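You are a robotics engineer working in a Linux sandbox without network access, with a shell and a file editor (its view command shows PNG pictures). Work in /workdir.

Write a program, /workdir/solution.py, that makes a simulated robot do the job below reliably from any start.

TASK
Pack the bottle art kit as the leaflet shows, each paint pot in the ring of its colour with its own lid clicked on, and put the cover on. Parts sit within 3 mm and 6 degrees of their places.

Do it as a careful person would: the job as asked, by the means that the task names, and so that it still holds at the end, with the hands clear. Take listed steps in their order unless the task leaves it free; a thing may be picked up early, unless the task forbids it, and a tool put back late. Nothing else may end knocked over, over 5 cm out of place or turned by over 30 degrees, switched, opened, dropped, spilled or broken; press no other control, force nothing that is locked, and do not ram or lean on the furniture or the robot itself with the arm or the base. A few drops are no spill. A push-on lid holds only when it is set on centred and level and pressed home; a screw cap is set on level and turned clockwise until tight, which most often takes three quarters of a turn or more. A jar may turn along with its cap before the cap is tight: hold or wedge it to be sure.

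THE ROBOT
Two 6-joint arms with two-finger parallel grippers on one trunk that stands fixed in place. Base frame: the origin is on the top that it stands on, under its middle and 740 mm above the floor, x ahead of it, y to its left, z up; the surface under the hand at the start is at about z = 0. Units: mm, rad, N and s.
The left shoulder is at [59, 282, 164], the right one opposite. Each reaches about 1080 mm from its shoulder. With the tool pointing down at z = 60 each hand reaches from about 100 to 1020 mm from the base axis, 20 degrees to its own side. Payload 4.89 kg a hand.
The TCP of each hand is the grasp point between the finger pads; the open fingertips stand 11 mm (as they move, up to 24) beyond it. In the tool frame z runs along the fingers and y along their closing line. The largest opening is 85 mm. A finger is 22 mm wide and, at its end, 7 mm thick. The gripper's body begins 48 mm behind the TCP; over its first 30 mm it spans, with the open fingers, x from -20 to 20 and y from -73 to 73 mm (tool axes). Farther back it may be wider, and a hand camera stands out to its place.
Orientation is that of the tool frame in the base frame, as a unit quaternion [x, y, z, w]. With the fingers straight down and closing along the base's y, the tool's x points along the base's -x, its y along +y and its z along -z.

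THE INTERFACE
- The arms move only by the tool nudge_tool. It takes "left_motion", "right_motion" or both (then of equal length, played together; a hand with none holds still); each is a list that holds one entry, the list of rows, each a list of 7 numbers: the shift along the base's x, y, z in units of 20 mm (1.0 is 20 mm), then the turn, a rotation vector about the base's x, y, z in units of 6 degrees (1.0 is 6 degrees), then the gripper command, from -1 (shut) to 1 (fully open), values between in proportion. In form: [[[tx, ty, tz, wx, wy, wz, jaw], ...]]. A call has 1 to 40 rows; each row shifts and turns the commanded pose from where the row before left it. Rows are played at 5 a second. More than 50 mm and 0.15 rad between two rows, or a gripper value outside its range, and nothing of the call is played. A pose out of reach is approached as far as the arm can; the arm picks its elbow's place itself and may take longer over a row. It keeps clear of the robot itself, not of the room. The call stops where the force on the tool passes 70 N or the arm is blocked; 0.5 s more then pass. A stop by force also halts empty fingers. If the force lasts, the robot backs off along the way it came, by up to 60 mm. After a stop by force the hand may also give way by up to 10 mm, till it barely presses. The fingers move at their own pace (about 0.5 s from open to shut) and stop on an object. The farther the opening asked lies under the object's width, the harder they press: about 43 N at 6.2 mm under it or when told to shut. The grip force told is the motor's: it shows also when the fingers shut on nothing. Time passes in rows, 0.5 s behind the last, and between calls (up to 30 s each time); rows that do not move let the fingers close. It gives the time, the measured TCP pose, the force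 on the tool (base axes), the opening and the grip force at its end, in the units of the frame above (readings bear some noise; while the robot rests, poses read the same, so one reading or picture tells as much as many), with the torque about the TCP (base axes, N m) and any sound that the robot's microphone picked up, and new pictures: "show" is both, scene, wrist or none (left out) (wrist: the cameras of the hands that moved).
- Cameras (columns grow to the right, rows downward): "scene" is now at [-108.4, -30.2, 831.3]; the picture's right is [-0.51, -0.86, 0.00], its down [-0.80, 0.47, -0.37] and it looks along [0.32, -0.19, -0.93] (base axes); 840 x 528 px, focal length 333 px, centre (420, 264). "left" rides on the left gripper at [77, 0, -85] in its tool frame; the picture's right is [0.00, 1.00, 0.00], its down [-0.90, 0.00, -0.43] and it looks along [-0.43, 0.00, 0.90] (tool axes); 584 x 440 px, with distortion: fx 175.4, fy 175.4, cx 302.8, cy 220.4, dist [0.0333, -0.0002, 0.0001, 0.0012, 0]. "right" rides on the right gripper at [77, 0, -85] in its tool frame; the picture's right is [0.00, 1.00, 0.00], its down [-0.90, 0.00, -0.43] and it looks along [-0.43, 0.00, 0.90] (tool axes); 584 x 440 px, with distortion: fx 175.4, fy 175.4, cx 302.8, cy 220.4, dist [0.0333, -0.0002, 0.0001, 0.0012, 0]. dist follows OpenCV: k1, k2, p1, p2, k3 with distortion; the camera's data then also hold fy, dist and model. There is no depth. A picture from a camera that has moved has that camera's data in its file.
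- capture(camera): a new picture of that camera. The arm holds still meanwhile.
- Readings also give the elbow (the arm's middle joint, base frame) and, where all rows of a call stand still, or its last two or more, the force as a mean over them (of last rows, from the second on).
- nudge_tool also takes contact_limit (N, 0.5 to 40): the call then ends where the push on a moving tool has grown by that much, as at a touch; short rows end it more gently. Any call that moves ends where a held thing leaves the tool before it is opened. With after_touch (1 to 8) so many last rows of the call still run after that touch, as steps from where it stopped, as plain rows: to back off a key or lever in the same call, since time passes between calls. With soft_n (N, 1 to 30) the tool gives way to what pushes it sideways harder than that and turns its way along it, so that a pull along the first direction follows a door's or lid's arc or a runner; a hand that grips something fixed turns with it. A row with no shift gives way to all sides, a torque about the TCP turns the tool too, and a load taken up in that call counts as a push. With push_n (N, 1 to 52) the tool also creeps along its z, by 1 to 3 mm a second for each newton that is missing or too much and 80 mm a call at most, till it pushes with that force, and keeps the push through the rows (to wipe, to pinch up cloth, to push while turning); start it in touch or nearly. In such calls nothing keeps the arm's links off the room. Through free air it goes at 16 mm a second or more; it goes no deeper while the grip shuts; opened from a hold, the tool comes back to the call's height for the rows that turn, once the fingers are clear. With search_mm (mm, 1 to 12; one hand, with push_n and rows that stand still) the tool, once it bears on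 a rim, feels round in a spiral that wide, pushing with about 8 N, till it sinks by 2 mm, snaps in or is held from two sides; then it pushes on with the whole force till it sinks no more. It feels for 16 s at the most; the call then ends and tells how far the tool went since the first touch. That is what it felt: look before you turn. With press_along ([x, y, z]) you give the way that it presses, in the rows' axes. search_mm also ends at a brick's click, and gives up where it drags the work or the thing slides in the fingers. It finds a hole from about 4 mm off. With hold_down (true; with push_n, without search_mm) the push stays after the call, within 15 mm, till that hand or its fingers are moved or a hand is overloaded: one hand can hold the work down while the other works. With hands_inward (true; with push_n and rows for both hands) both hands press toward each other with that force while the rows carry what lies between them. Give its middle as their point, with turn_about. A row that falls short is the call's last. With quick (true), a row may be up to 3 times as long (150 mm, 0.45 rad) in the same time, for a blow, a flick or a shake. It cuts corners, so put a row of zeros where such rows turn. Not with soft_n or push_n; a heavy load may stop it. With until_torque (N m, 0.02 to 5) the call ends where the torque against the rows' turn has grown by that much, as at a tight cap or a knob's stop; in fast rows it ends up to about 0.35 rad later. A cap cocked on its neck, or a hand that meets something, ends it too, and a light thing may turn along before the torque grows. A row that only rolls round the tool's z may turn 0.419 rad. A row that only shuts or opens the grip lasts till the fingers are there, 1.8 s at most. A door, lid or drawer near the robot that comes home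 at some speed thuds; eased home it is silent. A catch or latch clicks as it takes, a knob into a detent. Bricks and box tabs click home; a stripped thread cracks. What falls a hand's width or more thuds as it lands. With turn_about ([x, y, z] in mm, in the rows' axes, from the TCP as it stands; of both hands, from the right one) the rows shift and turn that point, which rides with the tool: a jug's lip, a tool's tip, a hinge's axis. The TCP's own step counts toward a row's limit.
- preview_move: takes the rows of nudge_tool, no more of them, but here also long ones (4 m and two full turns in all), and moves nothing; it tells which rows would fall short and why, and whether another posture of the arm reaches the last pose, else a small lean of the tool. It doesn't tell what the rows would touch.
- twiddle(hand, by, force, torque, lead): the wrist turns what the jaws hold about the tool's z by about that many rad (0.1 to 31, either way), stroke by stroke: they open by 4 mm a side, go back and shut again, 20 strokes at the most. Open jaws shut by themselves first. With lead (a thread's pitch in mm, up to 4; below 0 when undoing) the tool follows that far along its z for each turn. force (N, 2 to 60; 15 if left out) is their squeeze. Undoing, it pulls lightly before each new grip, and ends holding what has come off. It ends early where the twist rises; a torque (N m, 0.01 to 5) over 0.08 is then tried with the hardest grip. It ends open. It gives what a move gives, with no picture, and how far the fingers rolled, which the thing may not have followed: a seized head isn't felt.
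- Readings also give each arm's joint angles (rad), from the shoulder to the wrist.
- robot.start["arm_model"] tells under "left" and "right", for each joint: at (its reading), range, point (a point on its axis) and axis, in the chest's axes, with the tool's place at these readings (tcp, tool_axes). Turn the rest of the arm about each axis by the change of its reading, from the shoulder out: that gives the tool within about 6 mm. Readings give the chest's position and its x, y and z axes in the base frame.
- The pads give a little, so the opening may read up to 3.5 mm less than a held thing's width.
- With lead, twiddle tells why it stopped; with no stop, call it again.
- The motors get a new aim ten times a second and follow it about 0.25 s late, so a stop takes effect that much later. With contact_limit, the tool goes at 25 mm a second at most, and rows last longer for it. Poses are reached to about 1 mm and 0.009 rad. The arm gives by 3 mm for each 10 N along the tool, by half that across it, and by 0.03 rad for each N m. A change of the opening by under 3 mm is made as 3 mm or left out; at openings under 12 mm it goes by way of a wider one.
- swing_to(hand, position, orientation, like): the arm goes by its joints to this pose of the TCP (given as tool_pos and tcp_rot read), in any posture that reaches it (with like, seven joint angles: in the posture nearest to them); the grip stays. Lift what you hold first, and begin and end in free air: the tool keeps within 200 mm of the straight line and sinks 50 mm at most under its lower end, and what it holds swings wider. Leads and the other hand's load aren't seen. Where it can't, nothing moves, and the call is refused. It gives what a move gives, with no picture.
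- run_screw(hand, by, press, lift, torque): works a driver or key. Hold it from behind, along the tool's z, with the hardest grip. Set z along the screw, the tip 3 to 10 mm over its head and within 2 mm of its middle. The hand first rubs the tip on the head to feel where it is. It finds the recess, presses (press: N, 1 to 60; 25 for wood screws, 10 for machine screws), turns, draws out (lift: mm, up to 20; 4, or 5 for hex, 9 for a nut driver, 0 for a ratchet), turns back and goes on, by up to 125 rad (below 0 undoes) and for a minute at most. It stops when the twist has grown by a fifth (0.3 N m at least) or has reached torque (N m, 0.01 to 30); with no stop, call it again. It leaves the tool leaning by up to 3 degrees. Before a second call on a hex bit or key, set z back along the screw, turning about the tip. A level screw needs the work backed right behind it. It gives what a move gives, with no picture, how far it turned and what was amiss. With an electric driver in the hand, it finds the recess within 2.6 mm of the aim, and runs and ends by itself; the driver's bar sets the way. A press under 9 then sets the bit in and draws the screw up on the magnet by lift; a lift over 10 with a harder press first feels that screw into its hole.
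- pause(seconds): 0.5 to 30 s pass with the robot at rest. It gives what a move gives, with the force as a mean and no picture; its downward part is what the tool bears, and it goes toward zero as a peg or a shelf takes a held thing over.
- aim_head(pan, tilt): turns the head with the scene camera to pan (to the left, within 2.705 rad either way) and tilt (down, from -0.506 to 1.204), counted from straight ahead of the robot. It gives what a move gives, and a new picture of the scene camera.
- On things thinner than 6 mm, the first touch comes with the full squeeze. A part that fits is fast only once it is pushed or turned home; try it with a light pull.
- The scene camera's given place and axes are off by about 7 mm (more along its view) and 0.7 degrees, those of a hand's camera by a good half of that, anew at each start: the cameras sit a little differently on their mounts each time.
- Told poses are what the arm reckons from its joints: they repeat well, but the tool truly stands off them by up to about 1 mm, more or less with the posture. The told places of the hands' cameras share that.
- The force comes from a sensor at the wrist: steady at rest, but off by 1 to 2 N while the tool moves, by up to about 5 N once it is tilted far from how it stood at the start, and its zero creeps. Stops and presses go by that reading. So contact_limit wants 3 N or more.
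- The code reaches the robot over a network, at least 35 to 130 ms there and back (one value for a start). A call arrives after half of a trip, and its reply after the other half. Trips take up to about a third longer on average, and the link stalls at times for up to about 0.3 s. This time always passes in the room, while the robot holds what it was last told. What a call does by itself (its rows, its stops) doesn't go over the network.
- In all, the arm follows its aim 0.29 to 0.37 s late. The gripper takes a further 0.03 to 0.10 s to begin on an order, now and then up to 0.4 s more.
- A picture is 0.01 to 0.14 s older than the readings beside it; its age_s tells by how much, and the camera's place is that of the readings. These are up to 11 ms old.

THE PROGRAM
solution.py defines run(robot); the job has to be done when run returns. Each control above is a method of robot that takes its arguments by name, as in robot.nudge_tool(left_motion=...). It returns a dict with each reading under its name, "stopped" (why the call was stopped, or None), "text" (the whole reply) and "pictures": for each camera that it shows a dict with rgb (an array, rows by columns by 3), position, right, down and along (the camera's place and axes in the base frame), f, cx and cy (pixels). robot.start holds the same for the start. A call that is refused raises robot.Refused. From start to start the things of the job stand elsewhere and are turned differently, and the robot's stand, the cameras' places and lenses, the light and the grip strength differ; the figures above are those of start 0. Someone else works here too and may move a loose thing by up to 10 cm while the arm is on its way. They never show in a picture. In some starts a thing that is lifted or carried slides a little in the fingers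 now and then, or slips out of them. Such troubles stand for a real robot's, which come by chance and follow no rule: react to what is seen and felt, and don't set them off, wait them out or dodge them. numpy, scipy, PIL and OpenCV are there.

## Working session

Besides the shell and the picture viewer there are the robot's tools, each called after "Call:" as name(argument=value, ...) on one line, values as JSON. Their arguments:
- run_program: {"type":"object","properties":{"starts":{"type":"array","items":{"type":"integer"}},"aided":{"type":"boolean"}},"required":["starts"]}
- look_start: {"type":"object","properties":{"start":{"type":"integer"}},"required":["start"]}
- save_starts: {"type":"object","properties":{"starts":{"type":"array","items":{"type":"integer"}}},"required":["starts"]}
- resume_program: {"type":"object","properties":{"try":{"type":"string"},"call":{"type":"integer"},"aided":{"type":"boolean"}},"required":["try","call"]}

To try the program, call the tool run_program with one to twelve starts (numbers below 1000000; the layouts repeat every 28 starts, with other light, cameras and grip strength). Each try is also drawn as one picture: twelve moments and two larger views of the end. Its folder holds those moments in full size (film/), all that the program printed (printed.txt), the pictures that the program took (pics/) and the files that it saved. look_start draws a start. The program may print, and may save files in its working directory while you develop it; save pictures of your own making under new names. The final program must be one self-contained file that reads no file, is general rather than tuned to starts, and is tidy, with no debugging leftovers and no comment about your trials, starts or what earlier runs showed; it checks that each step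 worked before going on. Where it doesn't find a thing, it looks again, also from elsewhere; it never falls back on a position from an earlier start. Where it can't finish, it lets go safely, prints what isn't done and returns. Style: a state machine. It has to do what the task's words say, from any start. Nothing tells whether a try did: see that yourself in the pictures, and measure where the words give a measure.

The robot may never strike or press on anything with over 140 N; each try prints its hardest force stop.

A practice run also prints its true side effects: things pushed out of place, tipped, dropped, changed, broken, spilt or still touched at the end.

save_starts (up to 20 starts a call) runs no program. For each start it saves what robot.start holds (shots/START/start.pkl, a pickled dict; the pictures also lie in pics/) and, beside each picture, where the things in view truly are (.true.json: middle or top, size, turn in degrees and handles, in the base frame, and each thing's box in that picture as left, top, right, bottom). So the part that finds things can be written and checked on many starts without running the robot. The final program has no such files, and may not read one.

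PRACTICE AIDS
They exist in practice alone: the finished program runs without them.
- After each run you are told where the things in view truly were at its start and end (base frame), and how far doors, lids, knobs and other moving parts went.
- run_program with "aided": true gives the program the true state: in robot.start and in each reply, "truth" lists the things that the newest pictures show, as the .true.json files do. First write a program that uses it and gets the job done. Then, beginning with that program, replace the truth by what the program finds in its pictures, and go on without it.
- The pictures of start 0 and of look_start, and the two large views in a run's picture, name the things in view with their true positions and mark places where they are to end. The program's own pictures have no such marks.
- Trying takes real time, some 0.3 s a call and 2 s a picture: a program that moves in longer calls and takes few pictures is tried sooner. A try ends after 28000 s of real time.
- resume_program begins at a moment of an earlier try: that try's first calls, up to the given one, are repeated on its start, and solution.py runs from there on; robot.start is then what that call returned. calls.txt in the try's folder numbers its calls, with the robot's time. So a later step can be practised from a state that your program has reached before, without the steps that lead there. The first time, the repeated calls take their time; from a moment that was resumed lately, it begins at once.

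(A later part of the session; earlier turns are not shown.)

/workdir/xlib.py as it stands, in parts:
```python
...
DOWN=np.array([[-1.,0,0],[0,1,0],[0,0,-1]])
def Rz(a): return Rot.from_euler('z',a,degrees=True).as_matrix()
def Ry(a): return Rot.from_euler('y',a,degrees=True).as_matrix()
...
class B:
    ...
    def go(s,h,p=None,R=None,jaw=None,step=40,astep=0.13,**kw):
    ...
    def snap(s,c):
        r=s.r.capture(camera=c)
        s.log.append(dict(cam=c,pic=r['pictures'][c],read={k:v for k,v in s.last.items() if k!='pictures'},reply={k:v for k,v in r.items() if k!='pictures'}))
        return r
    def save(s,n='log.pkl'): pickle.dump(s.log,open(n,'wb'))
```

View /workdir/pics/a.png

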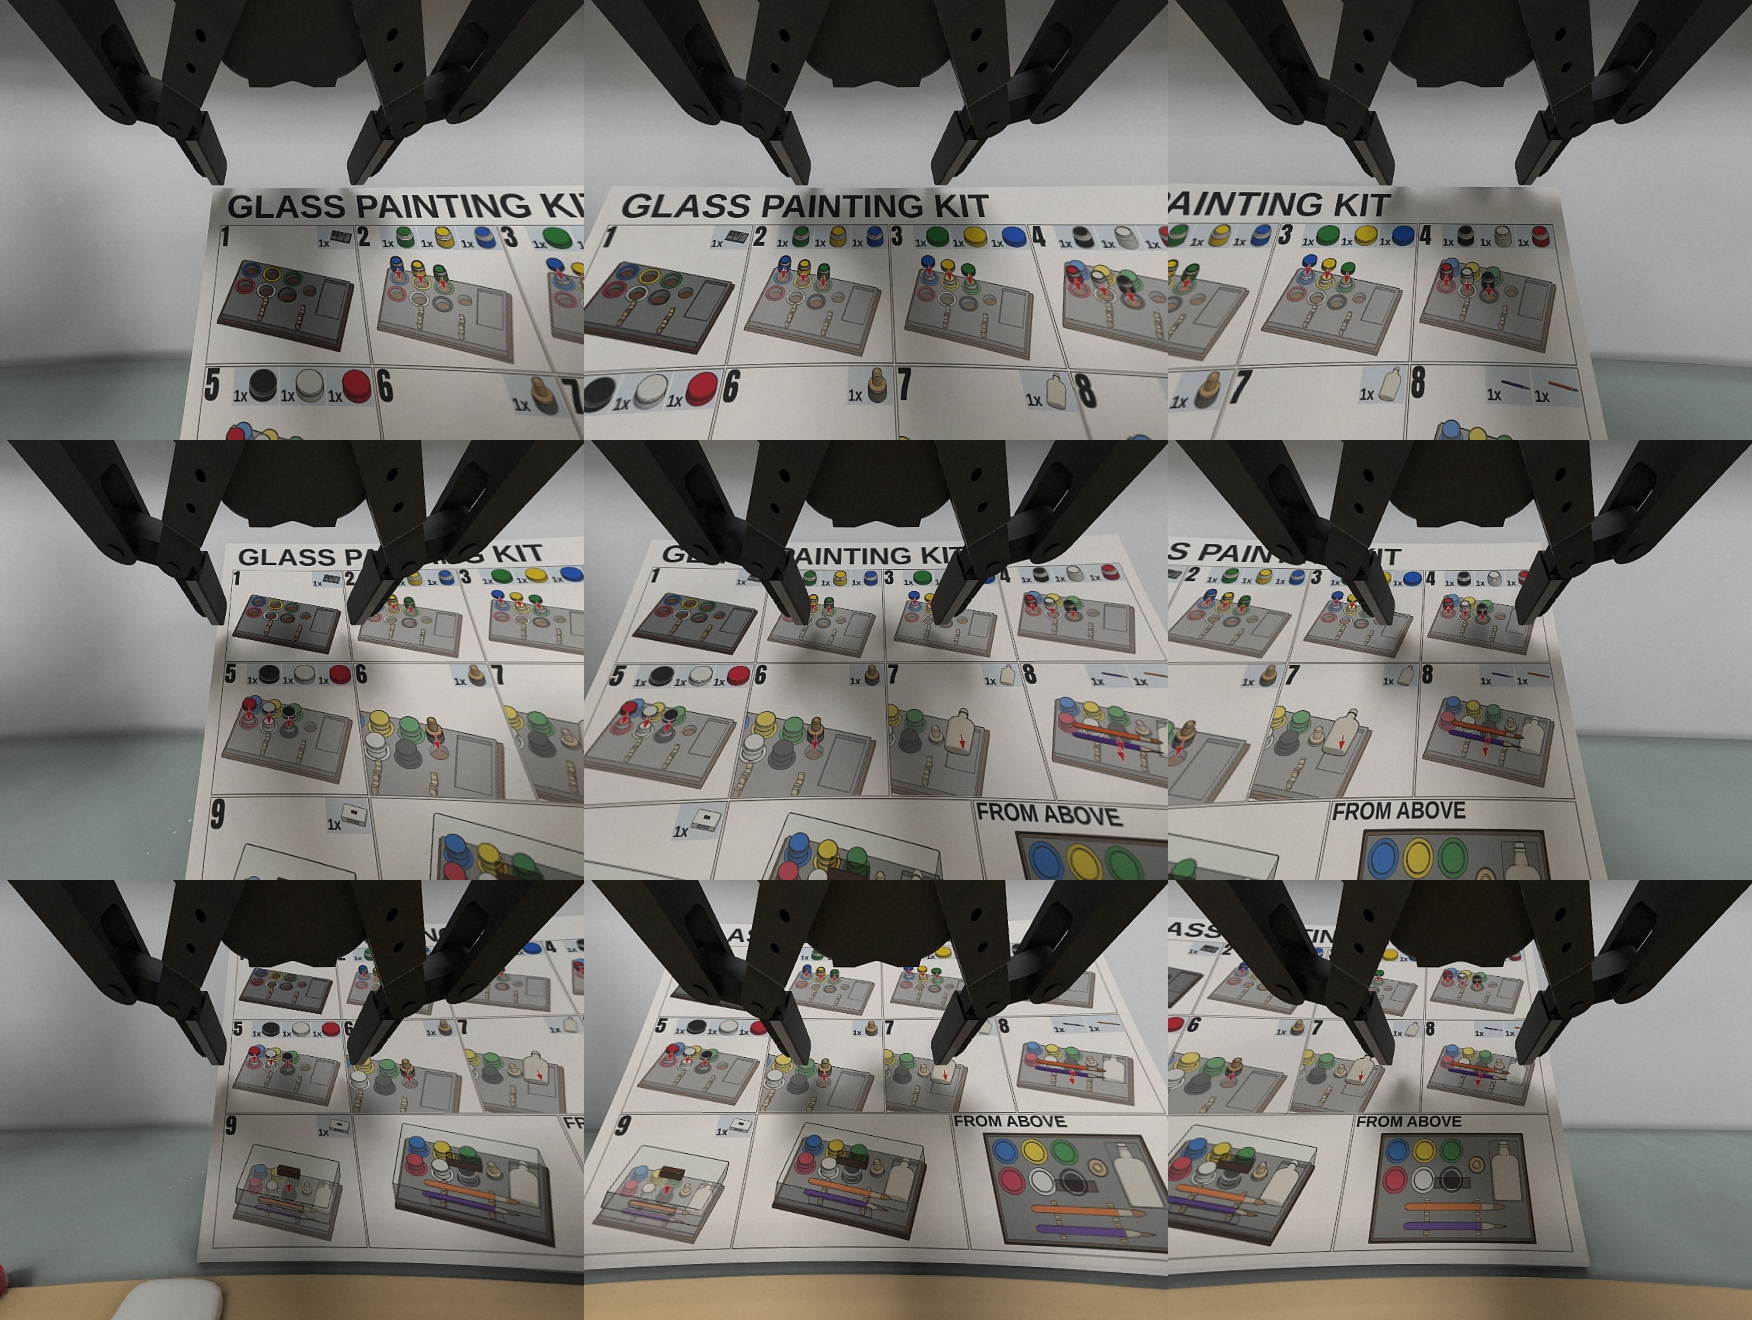

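View /workdir/pics/b.png

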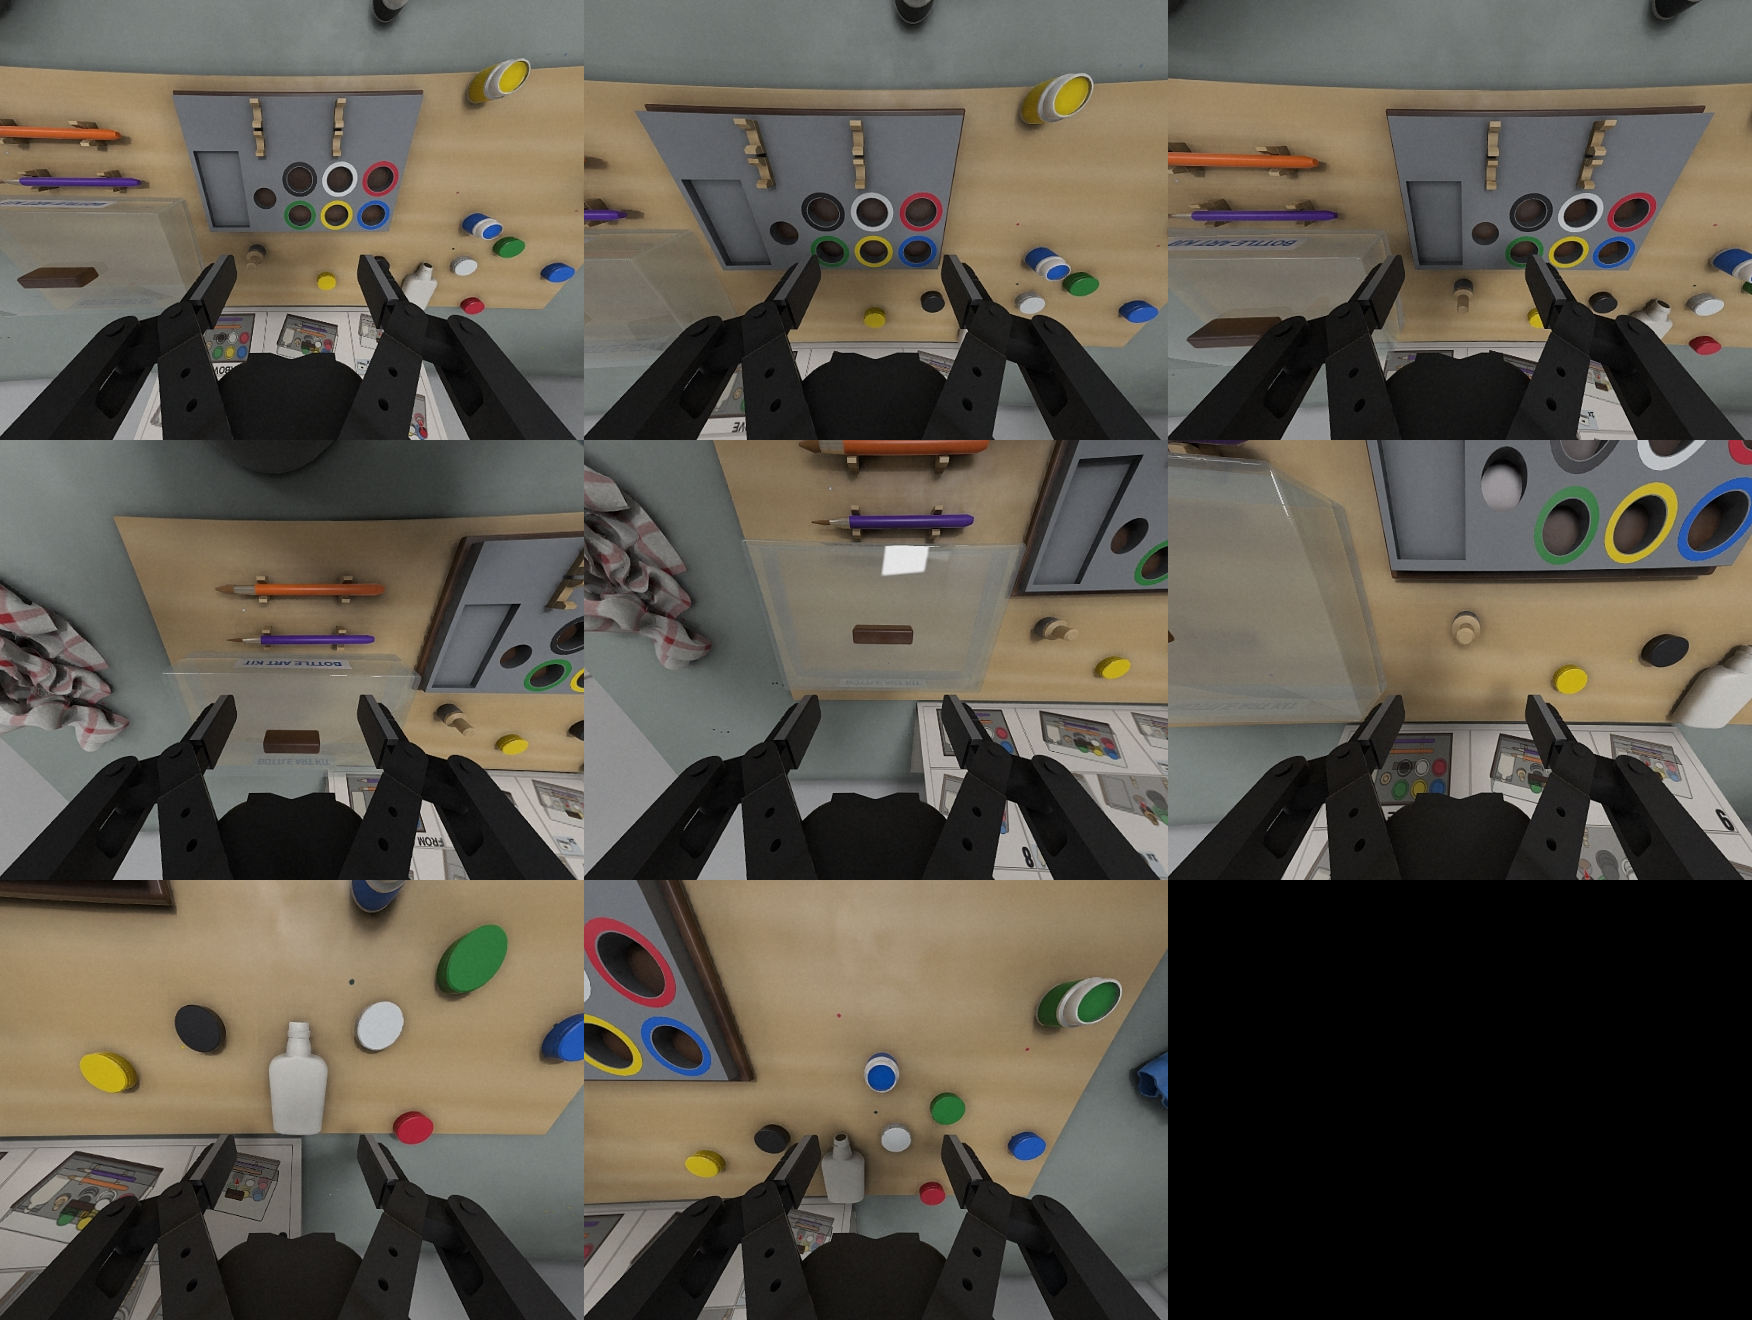

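```bash
cd /workdir; python3 - <<'E'
import pickle,cv2,numpy as np
L=pickle.load(open('runs/004_start2/log.pkl','rb'))
def cr(i,x0,y0,x1,y1,s,flip=False):
    im=L[i]['pic']['rgb'][:,:,::-1]
    if flip: im=im[::-1,::-1]
    return cv2.resize(np.ascontiguousarray(im[y0:y1,x0:x1]),None,fx=s,fy=s,interpolation=cv2.INTER_CUBIC)
a=cr(8,0,230,400,380,4,True); b=cr(5,50,220,450,370,4,True)
cv2.imwrite('pics/a.png',np.vstack([a,b]))
a=cr(10,40,90,400,280,4); b=cr(12,100,110,460,240,4)
cv2.imwrite('pics/b.png',np.vstack([a,b]))
E
```

```text
(no output)
```

View /workdir/pics/a.png

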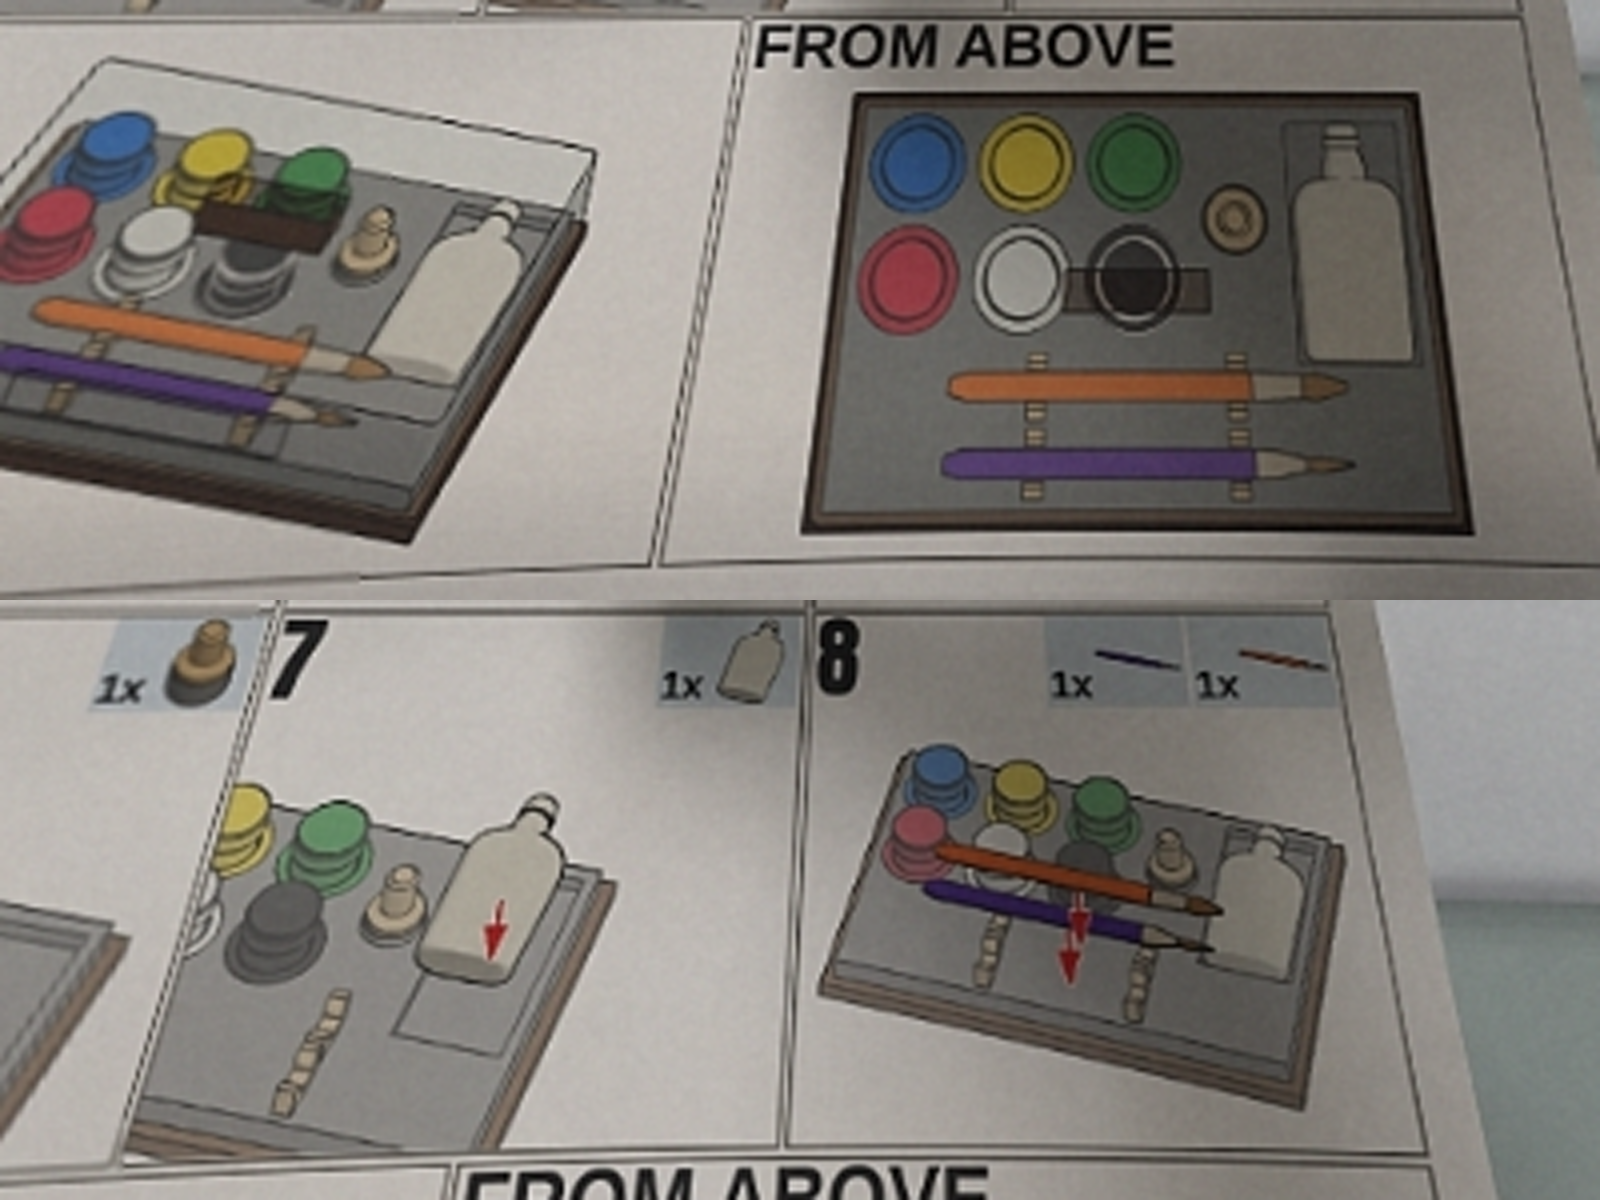

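View /workdir/pics/b.png

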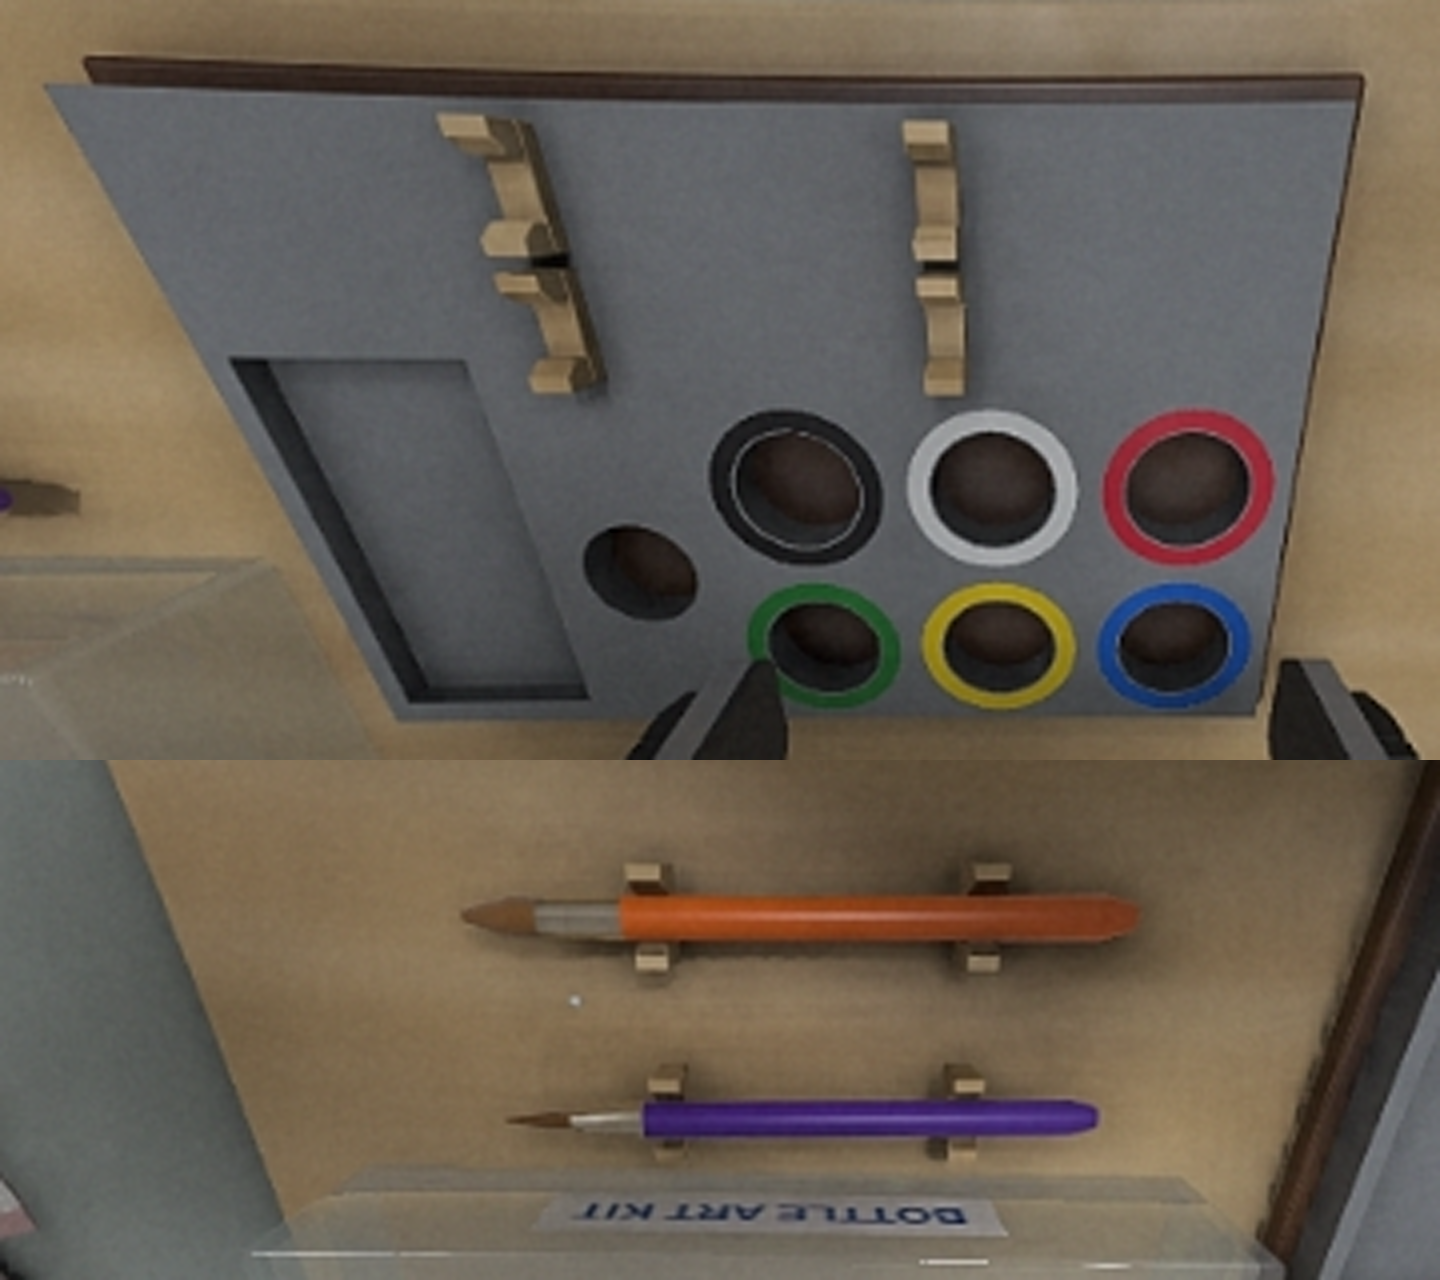

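View /workdir/runs/004_start2/film.png

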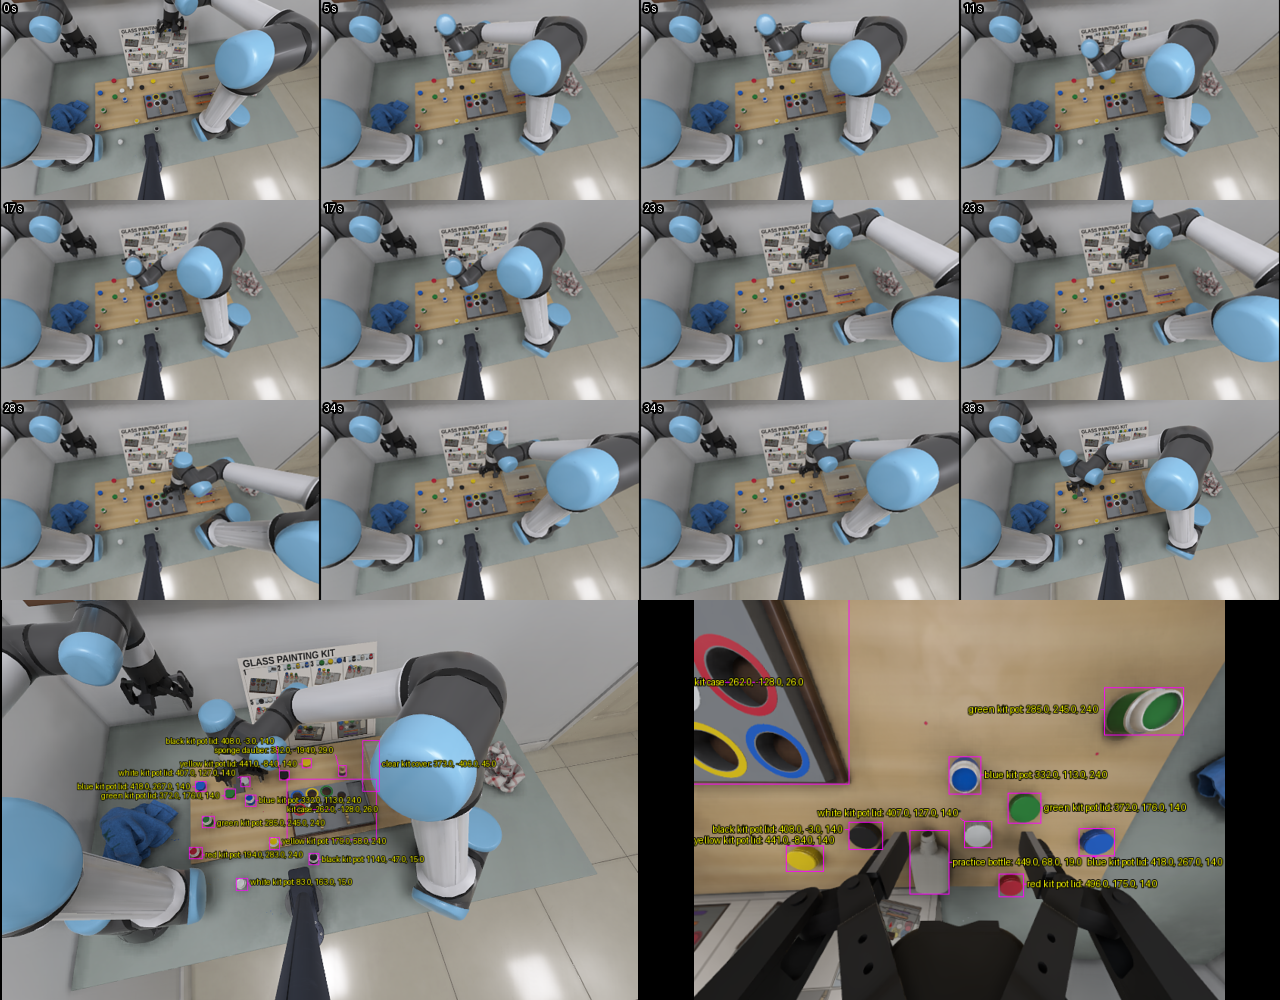

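```bash
cd /workdir; cat > body.py <<'E'
CAM=np.array([77,0,-85.])
def view(b,h,target,yaw,tilt,dist):
    # camera at dist from target; tilt = angle of the line of sight from the vertical; target 15 deg above picture centre
    R=Rz(yaw)@Ry(-(tilt-10))@DOWN
    d=Rz(yaw)@np.array([np.sin(np.radians(tilt)),0,-np.cos(np.radians(tilt))])
    p=np.array(target)-d*dist-R@CAM
    b.go(h,p,R); b.snap(h)
def run(robot):
    b=B(robot)
    h='right'
    c=[285,-100,30]
    for yaw,tilt,dist in [(0,10,170),(0,45,170),(60,10,170),(90,45,170),(120,10,170),(180,10,170),(120,0,260),(60,30,200),(-60,10,170),(-100,30,170),(-30,0,200)]:
        view(b,h,c,yaw,tilt,dist)
    b.go(h,[380,-250,200],DOWN)
    # cradles from the side, brush racks, cover
    view(b,h,[215,-170,35],90,65,170)
    b.go(h,[380,-250,200],Rz(30)@DOWN)
    view(b,h,[373,-406,70],0,5,170)
    view(b,h,[373,-406,70],-80,45,200)
    view(b,h,[373,-406,70],60,30,200)
    b.go(h,[400,-400,250],DOWN)
    h='left'
    b.go(h,[400,200,200],DOWN)
    for yaw,tilt,dist in [(-90,10,170),(-150,10,170),(-30,10,170),(20,10,200)]:
        view(b,h,c,yaw,tilt,dist)
    b.go(h,[400,150,200],DOWN)
    view(b,h,[372,150,20],0,60,170)
    b.go(h,[400,150,200],DOWN)
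    view(b,h,[372,150,20],-90,60,170)
    b.go(h,[400,150,200],Rz(-90)@DOWN)
    view(b,h,[0,0,100],-130,60,350)
    b.go(h,[400,150,250],Rz(-90)@DOWN)
    view(b,h,[400,-400,300],-90,90,400)
    b.save()
E
cat xlib.py body.py > solution.py
```

```text
(no output)
```

Call:
run_program(starts=[2])

```text
start 2: the program ran to its end; ended at 79 s after 54 calls; force stops 0; side effects: none; picture: runs/005_start2/film.png
truly, at the start (base frame, mm): kit case middle [262.0, -128.0, 26.0], turned -90.0 degrees; blue kit pot middle [332.0, 113.0, 24.0], turned -46.0 degrees; yellow kit pot middle [179.0, 58.0, 24.0], turned -113.0 degrees; green kit pot middle [285.0, 245.0, 24.0], turned -173.0 degrees; red kit pot middle [194.0, 283.0, 24.0], turned 140.0 degrees; white kit pot middle [83.0, 163.0, 15.0], turned 161.0 degrees; black kit pot middle [114.0, -47.0, 15.0], turned 25.0 degrees; practice bottle middle [449.0, 68.0, 19.0], turned 88.0 degrees; sponge dauber middle [382.0, -194.0, 29.0], turned 163.0 degrees; orange kit brush middle [222.0, -398.0, 24.0], turned -90.0 degrees; purple kit brush middle [272.0, -398.0, 24.0], turned -90.0 degrees; clear kit cover middle [373.0, -406.0, 45.0], turned 89.0 degrees; blue kit pot lid middle [418.0, 267.0, 14.0], turned -135.0 degrees; yellow kit pot lid middle [441.0, -84.0, 14.0], turned -25.0 degrees; green kit pot lid middle [372.0, 176.0, 14.0], turned -20.0 degrees; red kit pot lid middle [496.0, 175.0, 14.0], turned 163.0 degrees
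truly, at the end (base frame, mm): kit case middle [262.0, -128.0, 26.0], turned -90.0 degrees; blue kit pot middle [332.0, 113.0, 24.0], turned -46.0 degrees; yellow kit pot middle [179.0, 58.0, 24.0], turned -113.0 degrees; green kit pot middle [285.0, 245.0, 24.0], turned -173.0 degrees; red kit pot middle [194.0, 283.0, 24.0], turned 140.0 degrees; white kit pot middle [83.0, 163.0, 15.0], turned 161.0 degrees; black kit pot middle [114.0, -47.0, 15.0], turned 25.0 degrees; practice bottle middle [449.0, 68.0, 19.0], turned 88.0 degrees; sponge dauber middle [382.0, -194.0, 29.0], turned 163.0 degrees; orange kit brush middle [222.0, -398.0, 24.0], turned -90.0 degrees; purple kit brush middle [272.0, -398.0, 24.0], turned -90.0 degrees; clear kit cover middle [373.0, -406.0, 45.0], turned 89.0 degrees; blue kit pot lid middle [418.0, 267.0, 14.0], turned -135.0 degrees; yellow kit pot lid middle [441.0, -84.0, 14.0], turned -25.0 degrees; green kit pot lid middle [372.0, 176.0, 14.0], turned -20.0 degrees; red kit pot lid middle [496.0, 175.0, 14.0], turned 163.0 degrees
   148. ] err [-0.6 -0.7  0.8] [0.4 0.2 0.2] q [-0.321, -0.194, 0.0, 2.25, 1.97, 1.593, -0.323] F [-0.2, 0.2, -0.2] w 85.1 0.0
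right goal [ 367.9 -376.9  186. ] err [0.5 1.3 0.2] [-0.2 -0.3  0. ] q [0.161, -0.33, 0.0, 2.388, 2.072, 2.185, 1.552] F [-0.3, -1.1, 1.1] w 85.1 0.1
right goal [ 373.7 -404.8  189.7] err [ 0.4  0.1 -0.1] [-0.4 -0.   0. ] q [-0.702, -0.59, 0.0, 2.403, 1.751, 1.232, -1.759] F [0.0, 0.9, -1.3] w 85.1 0.1
right goal [ 400. -400.  250.] err [-0.3  0.2 -0.3] [-0.1 -0.2 -0.1] q [-0.346, -0.426, 0.0, 2.149, 1.726, 1.571, -0.344] F [-0.6, -0.2, -0.3] w 85.1 0.1
left goal [400. 200. 200.] err [-0.1  0.2  0.1] [-0.1 -0.1  0.1] q [0.236, -0.202, 0.0, 2.135, 1.934, 1.569, 0.237] F [0.3, 1.0, 0.3] w 85.1 0.0
left goal [ 285.  -147.5  112.4] err [ 0.2  0.6 -0.2] [ 0.6  0.1 -0.1] q [0.972, 0.389, 0.0, 1.723, 2.105, 1.574, -0.6] F [0.0, 0.0, 0.4] w 85.1 0.1
left goal [ 243.9 -123.7  112.4] err [ 0.1  0.3 -0.2] [-0.3  0.3  0. ] q [1.005, 0.309, 0.0, 1.841, 2.154, 1.564, -1.613] F [-0.2, 0.0, -0.4] w 85.1 0.2
left goal [ 326.1 -123.7  112.4] err [-0.   0.2 -0.3] [-0.1 -0.1 -0. ] q [0.892, 0.375, 0.0, 1.747, 2.124, 1.569, 0.368] F [0.1, 0.0, 0.0] w 85.1 0.0
left goal [324.7 -85.5 142. ] err [-0.   0.   0.2] [-0.1 -0.  -0.1] q [0.852, 0.265, 0.0, 1.812, 2.079, 1.569, 1.199] F [0.7, -0.2, 0.1] w 85.1 0.1
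left goal [400. 150. 200.] err [ 0.2 -0.7  0.6] [-0.1  0.1  0.3] q [0.358, -0.12, 0.0, 2.066, 1.944, 1.569, 0.363] F [0.2, -0.2, 0.0] w 85.1 0.1
left goal [339.4 150.  109.3] err [-0.8  0.3  0.6] [ 0.4 -0.1  0.2] q [0.756, 0.197, 0.0, 2.7, 3.606, 2.131, 0.543] F [0.0, 1.5, -0.1] w 85.1 0.0
left goal [400. 150. 200.] err [ 0.8  0.3 -0.2] [-0.1  0.2  0.1] q [0.356, -0.119, 0.0, 2.066, 1.944, 1.569, 0.358] F [0.3, 0.8, -0.6] w 85.1 0.1
left goal [372.  182.6 109.3] err [-0.4 -0.8 -0.1] [-0.5 -0.  -0.3] q [-0.274, -0.176, 0.0, 2.571, 2.075, 0.735, -1.991] F [0.0, -0.9, -1.1] w 85.1 0.1
left goal [400. 150. 200.] err [-0.5  1.3  0.2] [ 0.4 -0.2 -0.2] q [0.36, -0.124, 0.0, 2.07, 1.946, 1.58, -1.211] F [0.5, 0.8, 0.2] w 85.1 0.0
left goal [121.2 144.4 279.3] err [ 1.1 -0.6 -0.2] [-0.  -0.1  0.3] q [0.0, -0.752, 0.0, 2.269, 0.867, 0.942, -2.484] F [1.0, -1.5, -2.2] w 85.1 0.0
left goal [400. 150. 250.] err [0.2 0.2 0.5] [-0.3  0.5 -0.1] q [0.353, -0.161, 0.0, 1.963, 1.798, 1.564, -1.22] F [-0.1, -0.2, 0.0] w 85.1 0.1
left goal [400.  -97.1 361.1] err [ 0.3 -0.5  0.8] [0.5 0.1 0.4] q [0.38, 0.201, 0.0, 2.11, 3.424, 0.424, -0.421] F [-0.2, 0.4, -1.9] w 85.1 0.1
```

```bash
cd /workdir; d=$(ls -d runs/* | tail -1); echo $d; cut -c1-150 $d/printed.txt | awk '{print}' | head -50
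```

```text
runs/005_start2
right goal [ 332.5 -100.   112.4] err [-0.8 -0.3 -0.7] [ 0.  -0.1  0. ] q [0.541, -0.038, 0.0, 2.251, 2.215, 1.571, 0.541] F [0.2, 0.4, -0.1] w 85.1 0
right goal [ 276.6 -100.   124.7] err [ 0.6 -0.3  0.4] [0.1 0.2 0. ] q [0.909, -0.096, 0.0, 2.548, 2.857, 2.037, 0.812] F [-0.1, 1.3, -0.4] w 85.1 0.0
right goal [308.7 -58.9 112.4] err [1.  0.7 0.1] [-0.  -0.2  0.3] q [0.658, 0.01, 0.0, 2.203, 2.215, 1.573, -0.391] F [-0.2, 0.1, -0.5] w 85.1 0.0
right goal [ 285.  -108.4  124.7] err [-0.3 -0.6 -0.6] [ 0.2  0.1 -0.3] q [0.159, -0.368, 0.0, 2.63, 2.374, 0.965, -1.372] F [1.0, 1.3, -2.3] w 85.1 0
right goal [261.3 -58.9 112.4] err [0.5 0.1 0.3] [-0.2 -0.3  0.1] q [0.735, -0.054, 0.0, 2.264, 2.211, 1.576, -1.363] F [0.6, 0.2, 0.2] w 85.1 0.0
right goal [ 237.5 -100.   112.4] err [-0.6 -0.4 -0.3] [-0.2 -0.1  0. ] q [0.693, -0.187, 0.0, 2.377, 2.189, 1.574, -2.449] F [0.5, 0.2, -0.2] w 85.1 
right goal [254.5 -47.1 192.9] err [0.4 0.2 1. ] [ 0.1  0.  -0.1] q [0.862, -0.091, 0.0, 2.053, 1.904, 1.735, -1.225] F [-1.1, -0.1, -0.2] w 85.1 0.0
right goal [285.7 -98.8 149.7] err [-0.5 -0.5 -0.6] [0.2 0.  0.2] q [0.483, -0.344, 0.0, 2.503, 2.457, 1.381, -0.539] F [-0.1, 1.0, -0.9] w 85.1 0.0
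right goal [ 308.7 -141.1  112.4] err [ 1.2 -0.2 -0.4] [-0.1 -0.1 -0.2] q [0.473, -0.162, 0.0, 2.358, 2.197, 1.573, 1.524] F [0.1, 0.2, 0.1] w 85.1 0.
right goal [ 282.1 -116.2  123.7] err [ 0.3 -0.  -0.7] [-0.2 -0.2  0.1] q [0.721, 0.012, 0.0, 2.128, 1.864, 1.791, 2.496] F [-0.4, -0.5, 1.1] w 85.1 0
right goal [ 337.9 -130.5  132.9] err [-0.7 -0.8  0.3] [-0.   0.1  0.3] q [0.377, -0.103, 0.0, 2.22, 2.005, 1.435, 0.887] F [-0.1, 0.6, -0.8] w 85.1 0
right goal [ 380. -250.  200.] err [0.1 0.2 0.1] [ 0.1  0.3 -0.1] q [0.11, -0.319, 0.0, 2.215, 1.89, 1.569, 0.11] F [-0.5, 0.2, 0.4] w 85.1 0.0
right goal [ 215.  -210.3  121.2] err [ 68.8 -16.1  33. ] [-17.6  17.4 -34.4] q [-0.443, -1.014, 0.0, 2.662, 1.593, 0.969, -1.326] F [0.3, 1.0, -0.8] 
right goal [ 380. -250.  200.] err [-0.2  0.7 -0.8] [-0.1  0.1 -0.3] q [0.113, -0.319, 0.0, 2.217, 1.894, 1.573, -0.405] F [-0.2, 0.2, -0.2] w 85.1 0.
right goal [ 427.5 -406.   148. ] err [-0.6 -0.7  0.8] [0.4 0.2 0.2] q [-0.321, -0.194, 0.0, 2.25, 1.97, 1.593, -0.323] F [-0.2, 0.2, -0.2] w 85.1 0.0
right goal [ 367.9 -376.9  186. ] err [0.5 1.3 0.2] [-0.2 -0.3  0. ] q [0.161, -0.33, 0.0, 2.388, 2.072, 2.185, 1.552] F [-0.3, -1.1, 1.1] w 85.1 0.1
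right goal [ 373.7 -404.8  189.7] err [ 0.4  0.1 -0.1] [-0.4 -0.   0. ] q [-0.702, -0.59, 0.0, 2.403, 1.751, 1.232, -1.759] F [0.0, 0.9, -1.3] w 85.1 
right goal [ 400. -400.  250.] err [-0.3  0.2 -0.3] [-0.1 -0.2 -0.1] q [-0.346, -0.426, 0.0, 2.149, 1.726, 1.571, -0.344] F [-0.6, -0.2, -0.3] w 85.1 
left goal [400. 200. 200.] err [-0.1  0.2  0.1] [-0.1 -0.1  0.1] q [0.236, -0.202, 0.0, 2.135, 1.934, 1.569, 0.237] F [0.3, 1.0, 0.3] w 85.1 0.0
left goal [ 285.  -147.5  112.4] err [ 0.2  0.6 -0.2] [ 0.6  0.1 -0.1] q [0.972, 0.389, 0.0, 1.723, 2.105, 1.574, -0.6] F [0.0, 0.0, 0.4] w 85.1 0.1
left goal [ 243.9 -123.7  112.4] err [ 0.1  0.3 -0.2] [-0.3  0.3  0. ] q [1.005, 0.309, 0.0, 1.841, 2.154, 1.564, -1.613] F [-0.2, 0.0, -0.4] w 85.1 0
left goal [ 326.1 -123.7  112.4] err [-0.   0.2 -0.3] [-0.1 -0.1 -0. ] q [0.892, 0.375, 0.0, 1.747, 2.124, 1.569, 0.368] F [0.1, 0.0, 0.0] w 85.1 0.0
left goal [324.7 -85.5 142. ] err [-0.   0.   0.2] [-0.1 -0.  -0.1] q [0.852, 0.265, 0.0, 1.812, 2.079, 1.569, 1.199] F [0.7, -0.2, 0.1] w 85.1 0.1
left goal [400. 150. 200.] err [ 0.2 -0.7  0.6] [-0.1  0.1  0.3] q [0.358, -0.12, 0.0, 2.066, 1.944, 1.569, 0.363] F [0.2, -0.2, 0.0] w 85.1 0.1
left goal [339.4 150.  109.3] err [-0.8  0.3  0.6] [ 0.4 -0.1  0.2] q [0.756, 0.197, 0.0, 2.7, 3.606, 2.131, 0.543] F [0.0, 1.5, -0.1] w 85.1 0.0
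left goal [400. 150. 200.] err [ 0.8  0.3 -0.2] [-0.1  0.2  0.1] q [0.356, -0.119, 0.0, 2.066, 1.944, 1.569, 0.358] F [0.3, 0.8, -0.6] w 85.1 0.1
left goal [372.  182.6 109.3] err [-0.4 -0.8 -0.1] [-0.5 -0.  -0.3] q [-0.274, -0.176, 0.0, 2.571, 2.075, 0.735, -1.991] F [0.0, -0.9, -1.1] w 85.1 0.
left goal [400. 150. 200.] err [-0.5  1.3  0.2] [ 0.4 -0.2 -0.2] q [0.36, -0.124, 0.0, 2.07, 1.946, 1.58, -1.211] F [0.5, 0.8, 0.2] w 85.1 0.0
left goal [121.2 144.4 279.3] err [ 1.1 -0.6 -0.2] [-0.  -0.1  0.3] q [0.0, -0.752, 0.0, 2.269, 0.867, 0.942, -2.484] F [1.0, -1.5, -2.2] w 85.1 0.0
left goal [400. 150. 250.] err [0.2 0.2 0.5] [-0.3  0.5 -0.1] q [0.353, -0.161, 0.0, 1.963, 1.798, 1.564, -1.22] F [-0.1, -0.2, 0.0] w 85.1 0.1
left goal [400.  -97.1 361.1] err [ 0.3 -0.5  0.8] [0.5 0.1 0.4] q [0.38, 0.201, 0.0, 2.11, 3.424, 0.424, -0.421] F [-0.2, 0.4, -1.9] w 85.1 0.1
```

```bash
cd /workdir; cat > show.py <<'E'
import pickle,cv2,numpy as np,sys
def sheet(ims,cols,out):
    ims=list(ims)
    while len(ims)%cols: ims.append(ims[0]*0)
    cv2.imwrite(out,np.vstack([np.hstack(ims[i:i+cols]) for i in range(0,len(ims),cols)]))
if __name__=='__main__':
    L=pickle.load(open(sys.argv[1]+'/log.pkl','rb'))
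    idx=eval(sys.argv[2]); ims=[]
    for i in idx:
        im=L[i]['pic']['rgb'][:,:,::-1].copy(); cv2.putText(im,str(i),(5,430),0,.8,(0,0,255),2); ims.append(im)
    sheet(ims,3,'pics/a.png')
E
python3 show.py runs/005_start2 "[3,11,12,13,14,19,20,21,22]"
```

```text
(no output)
```

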